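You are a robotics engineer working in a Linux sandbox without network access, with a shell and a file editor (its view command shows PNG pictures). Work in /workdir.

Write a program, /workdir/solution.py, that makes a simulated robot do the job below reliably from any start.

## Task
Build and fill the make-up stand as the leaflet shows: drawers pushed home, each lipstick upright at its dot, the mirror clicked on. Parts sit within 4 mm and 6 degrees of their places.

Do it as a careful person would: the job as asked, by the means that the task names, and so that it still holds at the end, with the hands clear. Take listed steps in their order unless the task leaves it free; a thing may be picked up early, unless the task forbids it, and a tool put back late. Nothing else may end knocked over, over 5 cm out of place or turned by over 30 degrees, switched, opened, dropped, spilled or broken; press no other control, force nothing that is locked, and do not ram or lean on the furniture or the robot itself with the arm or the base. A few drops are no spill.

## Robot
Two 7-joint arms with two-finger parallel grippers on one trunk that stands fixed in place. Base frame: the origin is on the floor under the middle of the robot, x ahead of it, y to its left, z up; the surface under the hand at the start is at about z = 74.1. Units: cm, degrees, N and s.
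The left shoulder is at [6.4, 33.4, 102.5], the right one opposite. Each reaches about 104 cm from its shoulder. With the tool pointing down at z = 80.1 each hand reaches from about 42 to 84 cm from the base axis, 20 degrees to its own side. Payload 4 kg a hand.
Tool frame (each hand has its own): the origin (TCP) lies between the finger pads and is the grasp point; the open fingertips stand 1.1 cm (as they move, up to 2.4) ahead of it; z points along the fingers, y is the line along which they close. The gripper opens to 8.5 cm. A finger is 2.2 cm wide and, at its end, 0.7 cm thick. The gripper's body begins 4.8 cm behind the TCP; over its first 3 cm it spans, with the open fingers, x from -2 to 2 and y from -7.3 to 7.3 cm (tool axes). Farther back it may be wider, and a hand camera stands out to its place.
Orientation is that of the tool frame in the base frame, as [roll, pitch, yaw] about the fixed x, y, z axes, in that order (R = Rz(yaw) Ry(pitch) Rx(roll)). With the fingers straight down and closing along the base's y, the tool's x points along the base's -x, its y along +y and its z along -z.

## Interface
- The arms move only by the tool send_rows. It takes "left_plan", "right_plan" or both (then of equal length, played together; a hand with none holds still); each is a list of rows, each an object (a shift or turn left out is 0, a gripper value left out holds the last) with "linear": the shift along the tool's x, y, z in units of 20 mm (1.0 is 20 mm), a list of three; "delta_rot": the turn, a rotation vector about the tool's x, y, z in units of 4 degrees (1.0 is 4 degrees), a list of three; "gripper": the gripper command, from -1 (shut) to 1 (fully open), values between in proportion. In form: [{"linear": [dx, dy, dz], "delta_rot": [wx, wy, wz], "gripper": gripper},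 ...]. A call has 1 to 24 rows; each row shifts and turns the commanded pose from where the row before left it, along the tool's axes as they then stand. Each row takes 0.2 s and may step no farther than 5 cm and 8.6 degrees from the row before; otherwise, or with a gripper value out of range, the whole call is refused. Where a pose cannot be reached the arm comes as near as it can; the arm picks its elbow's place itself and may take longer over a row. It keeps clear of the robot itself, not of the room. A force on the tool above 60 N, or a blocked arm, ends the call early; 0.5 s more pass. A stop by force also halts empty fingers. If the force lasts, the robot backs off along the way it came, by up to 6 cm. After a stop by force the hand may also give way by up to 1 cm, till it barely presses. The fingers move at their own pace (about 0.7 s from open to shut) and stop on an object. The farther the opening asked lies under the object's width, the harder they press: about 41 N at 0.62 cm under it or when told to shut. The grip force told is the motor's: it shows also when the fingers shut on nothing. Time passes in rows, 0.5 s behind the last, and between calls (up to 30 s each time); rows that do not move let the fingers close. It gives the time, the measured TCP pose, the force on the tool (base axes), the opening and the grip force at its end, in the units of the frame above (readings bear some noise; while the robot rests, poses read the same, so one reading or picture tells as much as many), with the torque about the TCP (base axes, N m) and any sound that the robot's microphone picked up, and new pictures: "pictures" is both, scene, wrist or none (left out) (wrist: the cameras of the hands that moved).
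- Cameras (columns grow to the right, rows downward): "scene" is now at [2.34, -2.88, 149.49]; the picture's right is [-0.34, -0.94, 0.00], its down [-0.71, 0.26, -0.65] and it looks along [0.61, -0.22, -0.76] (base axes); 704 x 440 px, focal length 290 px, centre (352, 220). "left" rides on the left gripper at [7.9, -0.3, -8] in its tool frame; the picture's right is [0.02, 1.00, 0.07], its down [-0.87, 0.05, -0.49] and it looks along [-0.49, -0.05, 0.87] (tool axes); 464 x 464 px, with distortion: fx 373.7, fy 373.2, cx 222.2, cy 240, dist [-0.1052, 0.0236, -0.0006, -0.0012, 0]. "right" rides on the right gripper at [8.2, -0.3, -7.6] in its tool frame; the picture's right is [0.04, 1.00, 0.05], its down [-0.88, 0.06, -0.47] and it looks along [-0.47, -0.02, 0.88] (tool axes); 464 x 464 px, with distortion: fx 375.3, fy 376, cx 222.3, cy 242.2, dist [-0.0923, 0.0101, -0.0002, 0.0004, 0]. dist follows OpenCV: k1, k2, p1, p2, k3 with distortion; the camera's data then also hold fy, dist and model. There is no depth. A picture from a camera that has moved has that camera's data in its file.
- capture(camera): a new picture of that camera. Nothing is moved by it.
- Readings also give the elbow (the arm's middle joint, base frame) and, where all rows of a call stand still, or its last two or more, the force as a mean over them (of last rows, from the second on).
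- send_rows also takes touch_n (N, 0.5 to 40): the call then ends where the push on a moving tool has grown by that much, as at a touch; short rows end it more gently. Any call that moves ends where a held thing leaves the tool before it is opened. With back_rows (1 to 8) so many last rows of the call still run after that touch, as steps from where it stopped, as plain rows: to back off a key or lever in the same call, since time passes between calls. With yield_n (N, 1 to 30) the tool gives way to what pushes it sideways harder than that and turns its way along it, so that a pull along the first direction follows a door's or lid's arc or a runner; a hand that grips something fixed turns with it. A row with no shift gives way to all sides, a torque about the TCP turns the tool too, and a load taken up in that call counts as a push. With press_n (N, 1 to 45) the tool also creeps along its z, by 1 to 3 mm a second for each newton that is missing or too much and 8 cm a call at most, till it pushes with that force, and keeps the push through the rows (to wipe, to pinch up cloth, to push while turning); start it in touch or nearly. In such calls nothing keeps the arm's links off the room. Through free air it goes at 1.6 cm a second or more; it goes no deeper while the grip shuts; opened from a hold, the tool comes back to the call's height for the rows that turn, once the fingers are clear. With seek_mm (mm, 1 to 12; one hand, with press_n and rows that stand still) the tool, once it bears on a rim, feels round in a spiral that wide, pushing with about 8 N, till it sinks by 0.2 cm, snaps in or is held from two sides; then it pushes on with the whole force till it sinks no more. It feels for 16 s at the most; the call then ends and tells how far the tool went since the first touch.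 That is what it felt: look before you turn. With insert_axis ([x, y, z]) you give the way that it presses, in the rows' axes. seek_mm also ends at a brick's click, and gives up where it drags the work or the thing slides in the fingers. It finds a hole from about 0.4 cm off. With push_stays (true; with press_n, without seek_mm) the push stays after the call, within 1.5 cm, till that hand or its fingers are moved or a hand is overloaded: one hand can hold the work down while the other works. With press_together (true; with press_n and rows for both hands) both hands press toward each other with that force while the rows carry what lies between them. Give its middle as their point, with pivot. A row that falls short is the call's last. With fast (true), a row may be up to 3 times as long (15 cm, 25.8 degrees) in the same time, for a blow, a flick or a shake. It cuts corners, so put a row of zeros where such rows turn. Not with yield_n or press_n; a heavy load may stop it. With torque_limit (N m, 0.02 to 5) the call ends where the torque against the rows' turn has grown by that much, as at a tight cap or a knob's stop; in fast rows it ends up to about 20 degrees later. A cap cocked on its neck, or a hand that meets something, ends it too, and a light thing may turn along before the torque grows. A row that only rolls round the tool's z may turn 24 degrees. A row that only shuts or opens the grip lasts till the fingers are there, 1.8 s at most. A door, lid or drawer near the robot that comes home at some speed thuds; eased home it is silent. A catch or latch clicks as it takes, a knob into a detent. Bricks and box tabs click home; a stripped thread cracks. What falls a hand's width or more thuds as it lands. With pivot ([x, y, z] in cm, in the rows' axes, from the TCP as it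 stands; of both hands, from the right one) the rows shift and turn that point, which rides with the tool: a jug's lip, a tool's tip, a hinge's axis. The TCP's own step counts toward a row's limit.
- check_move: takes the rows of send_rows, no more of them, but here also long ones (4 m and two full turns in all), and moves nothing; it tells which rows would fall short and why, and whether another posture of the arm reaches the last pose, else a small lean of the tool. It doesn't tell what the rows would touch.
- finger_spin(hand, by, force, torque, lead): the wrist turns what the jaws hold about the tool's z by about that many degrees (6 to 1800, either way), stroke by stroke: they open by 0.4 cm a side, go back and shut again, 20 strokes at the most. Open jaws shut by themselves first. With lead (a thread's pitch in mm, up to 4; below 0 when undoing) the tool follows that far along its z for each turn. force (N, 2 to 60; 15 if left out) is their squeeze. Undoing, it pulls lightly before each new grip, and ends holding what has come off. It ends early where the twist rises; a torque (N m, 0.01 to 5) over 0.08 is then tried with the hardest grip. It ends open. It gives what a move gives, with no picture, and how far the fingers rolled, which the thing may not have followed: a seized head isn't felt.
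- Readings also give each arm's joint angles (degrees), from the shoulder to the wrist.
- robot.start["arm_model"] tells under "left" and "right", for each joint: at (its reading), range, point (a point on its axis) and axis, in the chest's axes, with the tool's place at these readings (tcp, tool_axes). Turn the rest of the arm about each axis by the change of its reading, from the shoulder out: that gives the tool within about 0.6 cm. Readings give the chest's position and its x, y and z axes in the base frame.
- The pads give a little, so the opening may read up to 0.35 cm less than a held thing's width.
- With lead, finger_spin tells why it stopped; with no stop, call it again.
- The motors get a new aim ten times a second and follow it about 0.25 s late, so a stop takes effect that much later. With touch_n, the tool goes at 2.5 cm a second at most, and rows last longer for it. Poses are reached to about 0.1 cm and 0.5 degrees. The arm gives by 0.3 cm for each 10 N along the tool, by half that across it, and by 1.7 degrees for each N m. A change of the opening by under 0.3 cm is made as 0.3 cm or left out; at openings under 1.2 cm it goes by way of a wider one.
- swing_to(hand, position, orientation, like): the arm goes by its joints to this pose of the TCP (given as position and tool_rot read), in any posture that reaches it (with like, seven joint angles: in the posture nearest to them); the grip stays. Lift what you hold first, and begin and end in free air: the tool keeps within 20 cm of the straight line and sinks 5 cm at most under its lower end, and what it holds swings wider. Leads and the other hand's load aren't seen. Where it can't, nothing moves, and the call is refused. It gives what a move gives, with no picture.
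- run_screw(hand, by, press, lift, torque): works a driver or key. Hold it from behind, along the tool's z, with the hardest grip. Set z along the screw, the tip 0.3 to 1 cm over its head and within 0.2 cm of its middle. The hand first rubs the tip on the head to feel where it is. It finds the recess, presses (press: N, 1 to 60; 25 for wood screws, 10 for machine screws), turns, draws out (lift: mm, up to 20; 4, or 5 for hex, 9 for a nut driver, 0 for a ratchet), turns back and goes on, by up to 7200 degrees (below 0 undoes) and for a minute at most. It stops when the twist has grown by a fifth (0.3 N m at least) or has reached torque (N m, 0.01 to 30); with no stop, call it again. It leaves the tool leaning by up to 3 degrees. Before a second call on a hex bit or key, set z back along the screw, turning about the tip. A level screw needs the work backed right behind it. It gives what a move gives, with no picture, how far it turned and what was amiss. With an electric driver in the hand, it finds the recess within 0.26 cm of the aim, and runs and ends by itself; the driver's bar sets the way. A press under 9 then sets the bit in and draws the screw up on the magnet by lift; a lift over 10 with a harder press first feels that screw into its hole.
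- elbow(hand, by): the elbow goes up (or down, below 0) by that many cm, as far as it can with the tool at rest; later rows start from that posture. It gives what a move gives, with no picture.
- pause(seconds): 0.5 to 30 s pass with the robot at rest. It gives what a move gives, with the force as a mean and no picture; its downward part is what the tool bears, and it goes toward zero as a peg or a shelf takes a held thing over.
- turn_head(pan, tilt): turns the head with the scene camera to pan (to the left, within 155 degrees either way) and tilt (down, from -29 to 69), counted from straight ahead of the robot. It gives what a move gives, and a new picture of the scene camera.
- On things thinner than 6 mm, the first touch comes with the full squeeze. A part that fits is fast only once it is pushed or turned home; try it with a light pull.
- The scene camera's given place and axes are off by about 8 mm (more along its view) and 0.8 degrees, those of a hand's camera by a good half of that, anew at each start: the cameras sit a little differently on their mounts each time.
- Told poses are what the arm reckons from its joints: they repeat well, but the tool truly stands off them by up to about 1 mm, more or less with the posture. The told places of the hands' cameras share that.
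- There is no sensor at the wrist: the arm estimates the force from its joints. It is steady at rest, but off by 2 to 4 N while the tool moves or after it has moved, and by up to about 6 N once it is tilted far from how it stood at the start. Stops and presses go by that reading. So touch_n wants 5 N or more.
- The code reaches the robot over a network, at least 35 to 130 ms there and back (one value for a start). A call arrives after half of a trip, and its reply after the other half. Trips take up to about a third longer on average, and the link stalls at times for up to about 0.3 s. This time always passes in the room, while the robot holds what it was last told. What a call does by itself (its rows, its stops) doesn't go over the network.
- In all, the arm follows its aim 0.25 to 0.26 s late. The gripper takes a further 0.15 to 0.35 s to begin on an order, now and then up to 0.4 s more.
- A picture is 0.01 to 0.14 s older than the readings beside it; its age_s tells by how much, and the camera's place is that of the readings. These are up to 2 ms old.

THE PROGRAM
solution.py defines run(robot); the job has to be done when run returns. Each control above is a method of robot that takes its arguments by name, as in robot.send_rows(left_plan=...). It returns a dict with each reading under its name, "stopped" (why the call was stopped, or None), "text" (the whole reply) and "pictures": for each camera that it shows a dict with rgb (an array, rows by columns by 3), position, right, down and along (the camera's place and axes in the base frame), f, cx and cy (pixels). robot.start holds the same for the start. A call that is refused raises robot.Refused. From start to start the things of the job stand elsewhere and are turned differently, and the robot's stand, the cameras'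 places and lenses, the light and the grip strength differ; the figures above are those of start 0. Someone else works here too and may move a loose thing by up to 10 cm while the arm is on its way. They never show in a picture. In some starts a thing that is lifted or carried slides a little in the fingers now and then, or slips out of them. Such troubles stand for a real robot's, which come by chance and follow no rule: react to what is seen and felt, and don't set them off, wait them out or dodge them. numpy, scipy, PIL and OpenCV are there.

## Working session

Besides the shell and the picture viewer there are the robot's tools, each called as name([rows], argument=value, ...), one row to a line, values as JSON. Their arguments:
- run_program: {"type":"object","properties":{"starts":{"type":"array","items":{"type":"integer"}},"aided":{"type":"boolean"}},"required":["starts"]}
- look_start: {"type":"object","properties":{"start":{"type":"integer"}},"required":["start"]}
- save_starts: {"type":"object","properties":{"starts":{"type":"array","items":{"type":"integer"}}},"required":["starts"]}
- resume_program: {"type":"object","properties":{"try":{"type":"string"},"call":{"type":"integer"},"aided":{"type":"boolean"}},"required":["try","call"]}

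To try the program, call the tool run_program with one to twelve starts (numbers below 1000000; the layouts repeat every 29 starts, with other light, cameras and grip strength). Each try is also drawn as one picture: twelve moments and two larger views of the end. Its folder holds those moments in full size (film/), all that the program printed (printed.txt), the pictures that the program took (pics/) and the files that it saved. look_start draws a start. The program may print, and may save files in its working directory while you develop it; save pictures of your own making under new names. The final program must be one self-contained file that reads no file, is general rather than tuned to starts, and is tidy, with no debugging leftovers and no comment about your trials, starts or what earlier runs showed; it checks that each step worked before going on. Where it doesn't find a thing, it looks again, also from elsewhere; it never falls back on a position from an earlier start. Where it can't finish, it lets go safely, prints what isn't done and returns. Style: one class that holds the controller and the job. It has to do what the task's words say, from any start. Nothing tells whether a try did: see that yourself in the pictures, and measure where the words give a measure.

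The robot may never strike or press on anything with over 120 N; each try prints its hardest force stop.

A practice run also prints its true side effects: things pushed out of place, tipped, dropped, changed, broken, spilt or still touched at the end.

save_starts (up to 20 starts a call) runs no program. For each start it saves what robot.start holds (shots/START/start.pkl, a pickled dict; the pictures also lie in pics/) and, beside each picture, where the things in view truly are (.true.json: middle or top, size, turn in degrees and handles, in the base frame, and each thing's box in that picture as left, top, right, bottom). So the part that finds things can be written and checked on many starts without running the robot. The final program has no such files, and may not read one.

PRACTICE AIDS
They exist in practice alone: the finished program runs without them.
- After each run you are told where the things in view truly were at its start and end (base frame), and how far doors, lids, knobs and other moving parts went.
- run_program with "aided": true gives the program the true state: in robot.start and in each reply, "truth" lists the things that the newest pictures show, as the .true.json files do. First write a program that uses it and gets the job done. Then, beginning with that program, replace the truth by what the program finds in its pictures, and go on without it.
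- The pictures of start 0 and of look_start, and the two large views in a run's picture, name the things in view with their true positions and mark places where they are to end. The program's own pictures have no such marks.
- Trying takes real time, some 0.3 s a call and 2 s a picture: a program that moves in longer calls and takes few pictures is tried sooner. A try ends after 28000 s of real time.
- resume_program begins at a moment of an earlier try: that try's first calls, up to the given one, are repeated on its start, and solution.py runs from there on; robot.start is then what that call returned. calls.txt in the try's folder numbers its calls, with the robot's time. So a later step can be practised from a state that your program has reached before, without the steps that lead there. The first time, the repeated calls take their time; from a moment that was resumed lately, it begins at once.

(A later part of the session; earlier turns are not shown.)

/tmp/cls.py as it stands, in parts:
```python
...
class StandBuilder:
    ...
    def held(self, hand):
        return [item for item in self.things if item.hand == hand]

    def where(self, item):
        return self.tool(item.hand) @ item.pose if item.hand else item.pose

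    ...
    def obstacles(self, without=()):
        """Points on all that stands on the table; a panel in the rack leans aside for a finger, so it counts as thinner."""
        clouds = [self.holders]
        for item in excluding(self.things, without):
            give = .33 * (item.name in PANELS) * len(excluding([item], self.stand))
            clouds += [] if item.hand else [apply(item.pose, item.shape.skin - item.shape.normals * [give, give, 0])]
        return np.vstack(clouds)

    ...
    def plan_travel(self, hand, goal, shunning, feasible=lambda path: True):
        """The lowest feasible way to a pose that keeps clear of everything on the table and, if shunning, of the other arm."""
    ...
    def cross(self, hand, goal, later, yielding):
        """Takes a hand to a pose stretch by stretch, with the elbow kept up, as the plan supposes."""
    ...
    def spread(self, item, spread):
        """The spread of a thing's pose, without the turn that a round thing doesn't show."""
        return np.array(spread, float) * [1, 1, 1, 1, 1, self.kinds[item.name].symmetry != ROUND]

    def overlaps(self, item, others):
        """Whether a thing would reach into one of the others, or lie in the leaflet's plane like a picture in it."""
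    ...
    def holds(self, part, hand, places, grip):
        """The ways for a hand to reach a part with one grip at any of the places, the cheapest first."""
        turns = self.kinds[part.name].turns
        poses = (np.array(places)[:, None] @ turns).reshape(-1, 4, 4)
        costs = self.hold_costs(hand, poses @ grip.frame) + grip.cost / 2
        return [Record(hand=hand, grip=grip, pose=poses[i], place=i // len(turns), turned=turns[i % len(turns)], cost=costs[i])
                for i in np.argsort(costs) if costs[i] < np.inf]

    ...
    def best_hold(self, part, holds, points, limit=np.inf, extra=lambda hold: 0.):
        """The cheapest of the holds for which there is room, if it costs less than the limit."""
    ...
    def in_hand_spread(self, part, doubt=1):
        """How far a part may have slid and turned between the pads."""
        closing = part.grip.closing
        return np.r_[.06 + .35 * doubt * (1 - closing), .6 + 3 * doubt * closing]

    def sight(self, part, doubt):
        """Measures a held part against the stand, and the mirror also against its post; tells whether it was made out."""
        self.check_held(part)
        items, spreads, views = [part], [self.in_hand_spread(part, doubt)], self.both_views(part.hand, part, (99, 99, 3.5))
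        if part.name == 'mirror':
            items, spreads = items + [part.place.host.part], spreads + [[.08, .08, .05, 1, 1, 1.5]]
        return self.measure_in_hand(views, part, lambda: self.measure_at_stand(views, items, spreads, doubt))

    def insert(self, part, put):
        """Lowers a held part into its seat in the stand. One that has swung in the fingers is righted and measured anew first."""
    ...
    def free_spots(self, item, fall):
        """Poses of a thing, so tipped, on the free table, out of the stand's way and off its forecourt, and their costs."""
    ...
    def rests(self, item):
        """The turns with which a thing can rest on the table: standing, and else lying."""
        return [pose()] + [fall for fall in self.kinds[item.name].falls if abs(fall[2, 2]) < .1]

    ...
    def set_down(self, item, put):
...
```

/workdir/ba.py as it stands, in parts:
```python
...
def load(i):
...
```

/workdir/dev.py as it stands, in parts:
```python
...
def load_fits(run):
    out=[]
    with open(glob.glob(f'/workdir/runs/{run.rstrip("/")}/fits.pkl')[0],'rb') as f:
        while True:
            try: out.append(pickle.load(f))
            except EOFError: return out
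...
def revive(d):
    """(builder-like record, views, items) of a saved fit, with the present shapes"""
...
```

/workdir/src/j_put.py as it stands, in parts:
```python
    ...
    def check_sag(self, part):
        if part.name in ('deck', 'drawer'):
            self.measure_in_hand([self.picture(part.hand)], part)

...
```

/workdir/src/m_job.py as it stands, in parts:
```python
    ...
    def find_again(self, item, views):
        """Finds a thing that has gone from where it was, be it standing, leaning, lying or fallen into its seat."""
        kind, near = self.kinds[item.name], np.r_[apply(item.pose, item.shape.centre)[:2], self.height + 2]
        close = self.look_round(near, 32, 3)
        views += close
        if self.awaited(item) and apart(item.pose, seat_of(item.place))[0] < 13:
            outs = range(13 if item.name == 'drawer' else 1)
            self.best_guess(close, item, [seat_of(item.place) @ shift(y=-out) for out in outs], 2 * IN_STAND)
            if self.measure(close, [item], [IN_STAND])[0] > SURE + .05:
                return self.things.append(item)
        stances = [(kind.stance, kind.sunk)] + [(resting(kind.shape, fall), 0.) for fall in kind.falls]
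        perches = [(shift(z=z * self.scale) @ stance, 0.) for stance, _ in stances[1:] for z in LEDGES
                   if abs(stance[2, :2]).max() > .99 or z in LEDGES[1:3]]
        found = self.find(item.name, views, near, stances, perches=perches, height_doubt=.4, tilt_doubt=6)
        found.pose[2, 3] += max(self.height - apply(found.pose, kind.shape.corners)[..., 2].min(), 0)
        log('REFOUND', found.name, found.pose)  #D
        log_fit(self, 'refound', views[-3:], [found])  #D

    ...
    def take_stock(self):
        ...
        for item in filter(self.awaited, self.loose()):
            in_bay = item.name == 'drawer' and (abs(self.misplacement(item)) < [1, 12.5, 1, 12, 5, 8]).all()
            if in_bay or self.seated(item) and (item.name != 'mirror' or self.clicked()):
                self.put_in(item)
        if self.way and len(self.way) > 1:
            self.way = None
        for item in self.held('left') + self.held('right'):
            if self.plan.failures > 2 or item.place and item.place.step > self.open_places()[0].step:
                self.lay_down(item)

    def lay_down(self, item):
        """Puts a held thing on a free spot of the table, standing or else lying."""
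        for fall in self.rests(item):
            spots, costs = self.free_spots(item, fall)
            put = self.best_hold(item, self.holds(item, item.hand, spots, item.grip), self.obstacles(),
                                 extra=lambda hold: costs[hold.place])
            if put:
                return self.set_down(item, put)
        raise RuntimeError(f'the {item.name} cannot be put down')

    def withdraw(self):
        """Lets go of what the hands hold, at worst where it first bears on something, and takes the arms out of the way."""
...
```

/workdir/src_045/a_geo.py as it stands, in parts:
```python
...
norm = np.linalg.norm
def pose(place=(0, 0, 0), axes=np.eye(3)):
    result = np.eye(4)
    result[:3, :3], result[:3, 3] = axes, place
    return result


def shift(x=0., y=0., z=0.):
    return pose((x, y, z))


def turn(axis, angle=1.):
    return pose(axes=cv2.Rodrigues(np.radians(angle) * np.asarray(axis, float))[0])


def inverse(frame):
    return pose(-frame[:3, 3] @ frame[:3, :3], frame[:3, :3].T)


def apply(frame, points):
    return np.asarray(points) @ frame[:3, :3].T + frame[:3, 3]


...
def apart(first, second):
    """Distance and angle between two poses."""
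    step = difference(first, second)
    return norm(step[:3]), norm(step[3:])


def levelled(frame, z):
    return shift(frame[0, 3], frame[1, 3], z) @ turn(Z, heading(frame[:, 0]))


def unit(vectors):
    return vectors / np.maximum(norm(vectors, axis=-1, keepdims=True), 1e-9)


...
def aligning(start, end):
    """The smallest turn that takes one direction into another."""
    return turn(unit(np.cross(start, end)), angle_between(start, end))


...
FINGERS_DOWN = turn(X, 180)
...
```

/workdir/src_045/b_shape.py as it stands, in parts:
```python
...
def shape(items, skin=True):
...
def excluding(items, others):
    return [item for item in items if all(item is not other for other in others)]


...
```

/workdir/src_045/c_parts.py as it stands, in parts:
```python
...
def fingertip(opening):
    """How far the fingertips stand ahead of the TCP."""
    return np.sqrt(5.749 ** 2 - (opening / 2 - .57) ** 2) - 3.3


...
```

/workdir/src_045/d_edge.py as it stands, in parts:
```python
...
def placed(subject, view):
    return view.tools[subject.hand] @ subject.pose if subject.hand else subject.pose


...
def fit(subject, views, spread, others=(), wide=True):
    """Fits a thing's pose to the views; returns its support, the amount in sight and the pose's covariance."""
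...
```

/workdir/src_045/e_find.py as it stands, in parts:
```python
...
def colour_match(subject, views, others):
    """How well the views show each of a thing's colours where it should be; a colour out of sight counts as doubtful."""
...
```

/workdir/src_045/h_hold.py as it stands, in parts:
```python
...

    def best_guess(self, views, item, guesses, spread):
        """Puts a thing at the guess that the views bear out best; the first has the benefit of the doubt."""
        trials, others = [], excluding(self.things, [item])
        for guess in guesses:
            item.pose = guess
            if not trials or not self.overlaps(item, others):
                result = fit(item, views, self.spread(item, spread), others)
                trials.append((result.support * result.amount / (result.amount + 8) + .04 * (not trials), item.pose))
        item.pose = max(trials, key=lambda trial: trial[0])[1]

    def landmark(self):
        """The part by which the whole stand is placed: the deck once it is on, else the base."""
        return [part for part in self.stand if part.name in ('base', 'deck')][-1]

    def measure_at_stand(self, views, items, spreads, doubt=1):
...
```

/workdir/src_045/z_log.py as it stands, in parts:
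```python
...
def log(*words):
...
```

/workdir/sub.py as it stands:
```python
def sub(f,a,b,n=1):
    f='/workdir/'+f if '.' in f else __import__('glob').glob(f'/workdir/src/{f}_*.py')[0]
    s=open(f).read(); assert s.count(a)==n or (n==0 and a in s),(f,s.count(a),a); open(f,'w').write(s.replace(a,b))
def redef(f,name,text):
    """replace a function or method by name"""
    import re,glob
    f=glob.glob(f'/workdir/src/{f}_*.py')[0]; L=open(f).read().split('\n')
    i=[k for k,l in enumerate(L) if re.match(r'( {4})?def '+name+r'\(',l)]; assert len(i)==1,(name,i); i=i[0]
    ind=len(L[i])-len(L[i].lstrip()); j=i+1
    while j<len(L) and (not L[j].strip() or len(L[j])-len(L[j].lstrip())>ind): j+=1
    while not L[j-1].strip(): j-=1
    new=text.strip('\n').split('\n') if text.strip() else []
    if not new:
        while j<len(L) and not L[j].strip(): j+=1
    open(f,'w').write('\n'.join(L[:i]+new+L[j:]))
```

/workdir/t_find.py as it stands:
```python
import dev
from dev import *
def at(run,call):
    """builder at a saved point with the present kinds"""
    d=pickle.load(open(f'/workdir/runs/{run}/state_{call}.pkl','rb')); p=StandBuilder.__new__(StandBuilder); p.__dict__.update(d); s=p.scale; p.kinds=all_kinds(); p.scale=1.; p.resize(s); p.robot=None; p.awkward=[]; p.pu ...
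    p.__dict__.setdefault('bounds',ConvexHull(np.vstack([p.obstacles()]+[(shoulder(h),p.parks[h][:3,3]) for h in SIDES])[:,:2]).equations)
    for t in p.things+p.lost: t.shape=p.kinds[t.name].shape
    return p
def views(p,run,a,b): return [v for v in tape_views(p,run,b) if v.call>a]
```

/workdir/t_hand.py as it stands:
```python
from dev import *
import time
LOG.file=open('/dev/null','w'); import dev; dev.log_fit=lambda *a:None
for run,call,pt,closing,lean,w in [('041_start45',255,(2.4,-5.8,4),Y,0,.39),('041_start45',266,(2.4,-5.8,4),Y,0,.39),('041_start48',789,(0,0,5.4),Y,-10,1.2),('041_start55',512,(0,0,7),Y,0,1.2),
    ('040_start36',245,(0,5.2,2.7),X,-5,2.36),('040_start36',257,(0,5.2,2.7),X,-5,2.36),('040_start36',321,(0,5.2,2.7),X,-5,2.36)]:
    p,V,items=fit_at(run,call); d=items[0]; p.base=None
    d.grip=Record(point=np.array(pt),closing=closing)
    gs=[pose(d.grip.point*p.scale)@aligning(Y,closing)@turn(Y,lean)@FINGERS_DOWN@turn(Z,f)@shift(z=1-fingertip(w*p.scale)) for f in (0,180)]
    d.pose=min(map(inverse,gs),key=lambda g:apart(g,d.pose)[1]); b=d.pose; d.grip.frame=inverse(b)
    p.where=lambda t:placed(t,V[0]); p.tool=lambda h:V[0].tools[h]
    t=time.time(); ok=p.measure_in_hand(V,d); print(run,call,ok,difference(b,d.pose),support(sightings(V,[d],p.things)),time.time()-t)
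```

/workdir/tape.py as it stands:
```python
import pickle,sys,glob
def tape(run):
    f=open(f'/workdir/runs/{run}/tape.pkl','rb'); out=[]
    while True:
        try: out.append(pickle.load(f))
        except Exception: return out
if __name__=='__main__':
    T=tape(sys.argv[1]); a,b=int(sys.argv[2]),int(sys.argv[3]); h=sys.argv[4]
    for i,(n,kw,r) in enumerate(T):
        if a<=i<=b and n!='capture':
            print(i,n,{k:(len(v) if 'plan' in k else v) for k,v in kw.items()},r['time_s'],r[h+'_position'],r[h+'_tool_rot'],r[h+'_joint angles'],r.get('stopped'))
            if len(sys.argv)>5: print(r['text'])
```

```bash
cd /workdir && cat > t_rule.py <<'E'
from dev import *
import collections
out=[]; t0=time.time()
for run in sys.argv[2:]:
    seen=collections.Counter()
    for d in load_fits(run):
        n,F,h,s=d['things'][d['items'][0]]
        if not h: continue
        key=n.split()[-1]+str(len(d['views'])); seen[key,d['call']]+=1
        if seen[key,d['call']]>1: continue
        seen[key]+=1
        if seen[key]>(2 if key in('drawer1','drawer2','brush2') else 1): continue
        p,V,items=revive(d); part=items[0]; p.where=lambda t:placed(t,V[0])
        if run.endswith('106') and d['call']>=343:
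            part.pose=min([inverse(pose(np.array((0,-7.9,3.1))*p.scale)@aligning(Y,X)@FINGERS_DOWN@turn(Z,f)@shift(z=1-fingertip(1.5*p.scale))) for f in (0,180)],key=lambda g:apart(g,part.pose)[1])
        closing=abs(np.round(part.pose[1,:3])); part.grip=Record(closing=closing); spread=p.in_hand_spread(part)
        true=part.pose; down=unit(-V[0].tools[h][2,:3]*[1,0,1]); pv=pose(apply(inverse(true),1.4*Z))
        G=[pose(w*down)@true for w in np.arange(0,4.1,.8)]+[true@pv@turn(closing,a)@inverse(pv) for a in range(-35,36,7)]+[pose(w*np.cross(down,Y))@true for w in np.arange(-8,8.1,1.6) if abs(w)<part.shape.high[:2].max()]
        R=[]; others=excluding(p.things,[part])
        for g in G:
            part.pose=g; r=fit(part,V,p.spread(part,spread),others); c=part.shape.centre
            R.append((r.support,r.amount,colour_match(part,V,others),norm(apply(part.pose,c)-apply(true,c)),apart(part.pose,true)[1]))
        out.append((key,run,d['call'],np.array(R)))
pickle.dump(out,open(sys.argv[1],'wb')); print(time.time()-t0)
E
export OMP_NUM_THREADS=1 OPENBLAS_NUM_THREADS=1; python t_rule.py /tmp/r1.pkl 050_start10{0,1,2,3} 045_start56 040_start36 & python t_rule.py /tmp/r2.pkl 050_start10{4,5,6,7} 045_start61 045_start62; wait; cat > t_rule2.py <<'E'
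import pickle,numpy as np,collections
D=pickle.load(open('/tmp/r1.pkl','rb'))+pickle.load(open('/tmp/r2.pkl','rb'))
rules={'R0':lambda s,a,c:s*a/(a+8),'R1':lambda s,a,c:s*a/(a+.5*a.max())*1.5,'R2':lambda s,a,c:s*a/(a+.5*a.max())*1.5*c/c.max(),'R3':lambda s,a,c:s*np.minimum(a/a[0],1)**.5,'R4':lambda s,a,c:s*np.minimum(a/a[0],1)**.5*(c/c.max())**.5}
for key in sorted({d[0] for d in D}):
    print(key,'true support min',np.sort([d[3][0,0] for d in D if d[0]==key])[:4].round(2))
    for n,f in rules.items():
        M=[]
        for k,run,call,R in D:
            if k!=key: continue
            sc=f(*R[:,:3].T); good=(R[:,3]<.6)&(R[:,4]<4)
            M.append((sc[good].max(initial=0)-sc[~good].max(initial=0),run[-3:],call))
        M.sort(); print('   ',n,len(M),' '.join(f'{m:.2f}({r}:{c})' for m,r,c in M[:3]),'med %.2f'%M[len(M)//2][0])
E
python t_rule2.py
```

```text
80.52727937698364
87.12867951393127
brush2 true support min [0.63 0.64 0.68 0.72]
    R0 22 0.07(101:577) 0.13(100:667) 0.15(101:545) med 0.22
    R1 22 0.06(101:577) 0.10(101:545) 0.11(102:667) med 0.19
    R2 22 0.05(103:578) 0.08(104:618) 0.09(104:593) med 0.23
    R3 22 0.08(101:577) 0.16(100:667) 0.16(101:545) med 0.25
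    R4 22 0.13(104:618) 0.15(103:578) 0.15(101:577) med 0.31
deck1 true support min [0.48 0.6  0.63 0.67]
    R0 12 -0.15(t36:245) 0.06(102:320) 0.09(t56:293) med 0.22
    R1 12 -0.11(t36:245) 0.05(t56:293) 0.10(101:229) med 0.21
    R2 12 -0.14(104:204) -0.09(t36:245) -0.05(100:303) med 0.06
    R3 12 -0.11(t36:245) 0.10(t56:293) 0.11(101:229) med 0.27
    R4 12 -0.10(t36:245) 0.01(104:204) 0.07(100:303) med 0.11
deck2 true support min [0.46 0.71 0.71 0.73]
    R0 12 -0.23(t36:257) 0.28(105:200) 0.28(101:240) med 0.31
    R1 12 -0.23(t36:257) 0.26(101:240) 0.26(104:216) med 0.30
    R2 12 -0.24(t36:257) 0.23(101:240) 0.25(103:206) med 0.31
    R3 12 -0.24(t36:257) 0.28(101:240) 0.29(105:200) med 0.33
    R4 12 -0.24(t36:257) 0.27(101:240) 0.29(t56:307) med 0.34
drawer1 true support min [0.55 0.57 0.6  0.6 ]
    R0 24 -0.11(105:282) -0.05(t62:101) -0.04(100:101) med 0.07
    R1 24 -0.04(100:101) -0.04(105:282) -0.03(100:347) med 0.08
    R2 24 -0.13(106:343) -0.04(100:101) -0.03(102:97) med 0.09
    R3 24 -0.06(105:282) -0.05(100:101) 0.00(102:97) med 0.10
    R4 24 -0.05(100:101) -0.03(106:343) 0.00(102:97) med 0.14
drawer2 true support min [0.67 0.69 0.71 0.72]
    R0 24 0.18(t36:513) 0.19(106:309) 0.24(105:250) med 0.35
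    R1 24 0.14(106:309) 0.19(t36:513) 0.21(105:250) med 0.33
    R2 24 0.14(106:309) 0.18(t36:513) 0.21(101:289) med 0.33
    R3 24 0.19(t36:513) 0.20(106:309) 0.25(105:250) med 0.37
    R4 24 0.21(106:309) 0.22(t36:513) 0.25(105:250) med 0.36
lipstick2 true support min [0.73 0.75 0.75 0.76]
    R0 12 0.18(105:342) 0.21(107:375) 0.22(t56:486) med 0.23
    R1 12 0.15(104:436) 0.17(107:375) 0.18(105:342) med 0.21
    R2 12 0.17(105:342) 0.19(104:436) 0.22(106:101) med 0.31
    R3 12 0.20(105:342) 0.23(107:375) 0.25(100:468) med 0.26
    R4 12 0.19(105:342) 0.26(104:436) 0.28(106:101) med 0.33
mirror2 true support min [0.62 0.65 0.66 0.69]
    R0 9 0.02(100:878) 0.04(102:824) 0.08(104:736) med 0.09
    R1 9 0.02(100:878) 0.04(102:824) 0.09(104:736) med 0.10
    R2 9 0.04(100:878) 0.07(102:824) 0.10(101:734) med 0.12
    R3 9 0.03(100:878) 0.05(102:824) 0.10(t56:888) med 0.10
    R4 9 0.03(100:878) 0.06(102:824) 0.10(101:734) med 0.12
panel1 true support min [0.79 0.95]
    R0 2 -0.03(106:211) 0.11(t56:256) med 0.11
    R1 2 -0.00(106:211) 0.13(t56:256) med 0.13
    R2 2 -0.00(106:211) 0.13(t56:256) med 0.13
    R3 2 0.00(106:211) 0.15(t56:256) med 0.15
    R4 2 0.00(106:211) 0.15(t56:256) med 0.15
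panel2 true support min [0.76 0.79 0.82 0.85]
    R0 12 0.20(104:179) 0.22(t61:209) 0.23(101:207) med 0.30
    R1 12 0.18(104:179) 0.21(t61:209) 0.21(t56:251) med 0.30
    R2 12 0.18(104:179) 0.21(t61:209) 0.21(t56:251) med 0.30
    R3 12 0.20(104:179) 0.24(t61:209) 0.24(101:207) med 0.32
    R4 12 0.20(104:179) 0.24(t61:209) 0.24(101:207) med 0.32
post1 true support min [0.92]
    R0 1 0.08(t56:839) med 0.08
    R1 1 -0.02(t56:839) med -0.02
    R2 1 0.05(t56:839) med 0.05
    R3 1 0.17(t56:839) med 0.17
    R4 1 0.19(t56:839) med 0.19
post2 true support min [0.64 0.65 0.67 0.77]
    R0 10 0.07(102:797) 0.08(104:704) 0.14(103:715) med 0.15
    R1 10 0.05(107:695) 0.06(104:704) 0.07(103:715) med 0.09
    R2 10 0.00(107:695) 0.08(102:797) 0.08(104:704) med 0.14
    R3 10 0.08(102:797) 0.09(104:704) 0.16(103:715) med 0.19
    R4 10 0.09(102:797) 0.10(104:704) 0.16(103:715) med 0.20
upright2 true support min [0.65 0.69 0.7  0.7 ]
    R0 12 0.16(103:69) 0.21(107:76) 0.24(106:71) med 0.29
    R1 12 0.16(103:69) 0.18(107:76) 0.22(106:71) med 0.29
    R2 12 0.18(103:69) 0.20(107:76) 0.22(106:71) med 0.30
    R3 12 0.17(103:69) 0.23(107:76) 0.25(106:71) med 0.30
    R4 12 0.17(103:69) 0.23(107:76) 0.25(106:71) med 0.30
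```

```bash
cd /workdir && cat > t_sag.py <<'E'
from dev import *
import re,os
rows=[]
for f in sorted(glob.glob('runs/0[345]*/fits.pkl')):
    run=f.split('/')[1]
    if run<'037': continue
    picks=[(int(m.group(1)),m.group(2),m.group(3),int(m.group(4))) for m in re.finditer(r'(\d+) \S+ CHOSEN (drawer|deck) \w+ \[(.*?)\] (-?\d+) .*meet None',open(f'runs/{run}/log.txt').read())]
    try: F=load_fits(run)
    except Exception as e: continue
    for call,name,pt,lean in picks:
        r=[]
        for d in F:
            n,P,h,s=d['things'][d['items'][0]]
            if n==name and h and call<d['call']<call+32: r.append((len(d['views']),d['call'],abs(np.degrees(np.arccos(-P[2,2]))-abs(lean))))
        one=[x[2] for x in r if x[0]==1][-1:]; two=[x[2] for x in r if x[0]==2][:1]
        rows.append((name,run,call,pt,lean,one,two))
for name in ('drawer','deck'):
    R=[r for r in rows if r[0]==name]; print(name,len(R))
    for r in R:
        if max(r[5]+r[6]+[0])>3: print('  ',*r[1:5],np.round(r[5],1),np.round(r[6],1))
E
python t_sag.py
```

```text
drawer 101
   040_start80 387 5.15 -3.5 4 0 [4.3] [0.4]
   040_start89 332 2.4 -5.8 4 0 [5.6] [0.4]
   041_start42 272 2.4 -5.8 4 20 [5.2] [7.2]
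   041_start55 269 0 -7.9 3.1 0 [0.] [4.]
   050_start100 337 2.4 -5.8 4 10 [6.9] [0.3]
   050_start100 393 2.4 -5.8 4 20 [4.3] [0.4]
   050_start106 333 0 -7.9 3.1 0 [51.] []
deck 50
   040_start36 234 0 5.2 2.7 -5 [0.4] [15.3]
   040_start36 453 0 5.2 3.1 -10 [2.5] [5.4]
   040_start40 292 0 5.2 3.1 -15 [0.1] [3.7]
   040_start63 196 0 5.2 3.1 55 [1.7] [10.]
   041_start42 228 -2.8 -0.3 2.3 0 [0.4] [3.2]
```

```bash
cd /workdir && cat > e6.py <<'E'
import sys; sys.path.insert(0,'/workdir')
from sub import *
sub('j',"if part.name in ('deck', 'drawer'):\n            self.measure_in_hand","if part.name == 'deck':\n            self.measure_in_hand")
redef('j','best_guess','''
    def best_guess(self, views, item, guesses, spread):
        """Puts a thing at the guess that the views bear out best. The first has the benefit of the doubt, and a held thing
        cannot gain by slipping out of sight."""
        trials, others, expected = [], excluding(self.things, [item]), 1.
        for guess in guesses:
            item.pose = guess
            if not trials or not self.overlaps(item, others):
                result = fit(item, views, self.spread(item, spread), others)
                expected += result.amount * bool(item.hand and not trials)
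                weight = result.amount / (result.amount + 8) * min(result.amount / expected, 1) ** .5
                trials.append((result.support * weight + .04 * (not trials), item.pose))
        item.pose = max(trials, key=first_of)[1]
''')
redef('m','lay_down','''
    def lay_down(self, item):
        """Puts a held thing on a free spot of the table: standing, or else lying, or else tilted as it is."""
        for fall in self.rests(item) + [inverse(levelled(self.where(item), 0)) @ self.where(item)]:
            spots, costs = self.free_spots(item, fall)
            grip = Record(**{**vars(item.grip), 'frame': inverse(item.pose)})
            put = self.best_hold(item, self.holds(item, item.hand, spots, grip), self.obstacles(), 70, lambda hold: costs[hold.place])
            if put:
                return self.set_down(item, put)
        raise RuntimeError(f'the {item.name} cannot be put down')
''')
E
python e6.py; python t_hand.py 2>&1 | cut -c1-200; python - <<'E'
from t_find import *
p=at('050_start106',416); d=p.held('left')[0]
def sd(item,put): print('put',put.cost,put.pose[:3,3].round(1),put.pose[2,:3].round(2),(put.pose@inverse(item.pose))[:3,2].round(2)); print(len(p.plan_travel('left',shift(z=4)@put.pose@inverse(item.pose),False)))
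p.set_down=sd; p.lay_down(d)
for fall in p.rests(d):
    spots,costs=p.free_spots(d,fall); print(min(costs),max(costs))
E
```

```text
041_start45 255 True [ 5.34 -0.01 -0.06  0.07 -0.04 -0.07] (np.float64(0.7775725854335348), np.float64(105.79148019108997)) 0.9246699810028076
041_start45 266 True [ 5.38 -0.02 -0.04 -0.07 -0.46 -0.08] (np.float64(0.7874431359489426), np.float64(261.5743385342821)) 2.0886805057525635
041_start48 789 True [ 0.05 -0.06 -2.62 -0.47 -2.58 -0.15] (np.float64(0.9154520153498701), np.float64(48.04479031497668)) 0.19347572326660156
041_start55 512 True [-0.24 -0.06 -2.2  -0.31  1.29  0.  ] (np.float64(0.6388958211540555), np.float64(85.00485850546686)) 0.20138096809387207
040_start36 245 True [ 0.01  0.17 -0.55  5.32 -0.14 -0.02] (np.float64(0.6266550301439423), np.float64(297.5)) 1.8683805465698242
040_start36 257 True [ 0.03  1.22 -2.15 24.92 -0.19  0.11] (np.float64(0.6206327102126222), np.float64(878.6987450539763)) 4.317992687225342
040_start36 321 True [ 0.03  1.42 -2.46 26.86 -0.28  0.09] (np.float64(0.7175943311212863), np.float64(889.8037326980466)) 4.593692779541016
put 23.56321326834561 [66.9  6.  73.8] [0. 0. 1.] [-0.78 -0.   -0.62]
0 3s travel fault left 26.74 ease -26.74 [20 76 0 1 -19 139 -30] 21 26 over 0.00 [44 44 108 180 0 0] [61.03 5.97 84.02 -179.9 51.4 0.2]
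26
14.482909741051675 33.145559527060534
12.693597562787764 20.156198589381702
11.95882499053965 22.000294788867407
11.95882499053965 22.000294788867407Traceback (most recent call last):
  File "/workdir/e6.py", line 4, in <module>
    redef('j','best_guess','''
    ~~~~~^^^^^^^^^^^^^^^^^^^^^
        def best_guess(self, views, item, guesses, spread):
        ^^^^^^^^^^^^^^^^^^^^^^^^^^^^^^^^^^^^^^^^^^^^^^^^^^^
    ...<10 lines>...
            item.pose = max(trials, key=first_of)[1]
            ^^^^^^^^^^^^^^^^^^^^^^^^^^^^^^^^^^^^^^^^
    ''')
    ^^^^
  File "/workdir/sub.py", line 8, in redef
    i=[k for k,l in enumerate(L) if re.match(r'( {4})?def '+name+r'\(',l)]; assert len(i)==1,(name,i); i=i[0]
                                                                                   ^^^^^^^^^
AssertionError: ('best_guess', [])
```

```bash
cd /workdir && cat e6.py && wc -l src/* && cat sub.py
```

```text
import sys; sys.path.insert(0,'/workdir')
from sub import *
sub('j',"if part.name in ('deck', 'drawer'):\n            self.measure_in_hand","if part.name == 'deck':\n            self.measure_in_hand")
redef('j','best_guess','''
    def best_guess(self, views, item, guesses, spread):
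        """Puts a thing at the guess that the views bear out best. The first has the benefit of the doubt, and a held thing
        cannot gain by slipping out of sight."""
        trials, others, expected = [], excluding(self.things, [item]), 1.
        for guess in guesses:
            item.pose = guess
            if not trials or not self.overlaps(item, others):
                result = fit(item, views, self.spread(item, spread), others)
                expected += result.amount * bool(item.hand and not trials)
                weight = result.amount / (result.amount + 8) * min(result.amount / expected, 1) ** .5
                trials.append((result.support * weight + .04 * (not trials), item.pose))
        item.pose = max(trials, key=first_of)[1]
''')
redef('m','lay_down','''
    def lay_down(self, item):
        """Puts a held thing on a free spot of the table: standing, or else lying, or else tilted as it is."""
        for fall in self.rests(item) + [inverse(levelled(self.where(item), 0)) @ self.where(item)]:
            spots, costs = self.free_spots(item, fall)
            grip = Record(**{**vars(item.grip), 'frame': inverse(item.pose)})
            put = self.best_hold(item, self.holds(item, item.hand, spots, grip), self.obstacles(), 70, lambda hold: costs[hold.place])
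            if put:
                return self.set_down(item, put)
        raise RuntimeError(f'the {item.name} cannot be put down')
''')
   208 src/a_geo.py
   157 src/b_shape.py
   174 src/c_parts.py
   217 src/d_edge.py
   176 src/e_find.py
   229 src/f_move.py
   233 src/g_see.py
    74 src/h_hold.py
   121 src/i_plan.py
   280 src/j_put.py
   207 src/k_room.py
   306 src/m_job.py
    28 src/t_mot.py
    93 src/z_log.py
  2503 total
def sub(f,a,b,n=1):
    f='/workdir/'+f if '.' in f else __import__('glob').glob(f'/workdir/src/{f}_*.py')[0]
    s=open(f).read(); assert s.count(a)==n or (n==0 and a in s),(f,s.count(a),a); open(f,'w').write(s.replace(a,b))
def redef(f,name,text):
    """replace a function or method by name"""
    import re,glob
    f=glob.glob(f'/workdir/src/{f}_*.py')[0]; L=open(f).read().split('\n')
    i=[k for k,l in enumerate(L) if re.match(r'( {4})?def '+name+r'\(',l)]; assert len(i)==1,(name,i); i=i[0]
    ind=len(L[i])-len(L[i].lstrip()); j=i+1
    while j<len(L) and (not L[j].strip() or len(L[j])-len(L[j].lstrip())>ind): j+=1
    while not L[j-1].strip(): j-=1
    new=text.strip('\n').split('\n') if text.strip() else []
    if not new:
        while j<len(L) and not L[j].strip(): j+=1
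    open(f,'w').write('\n'.join(L[:i]+new+L[j:]))
```

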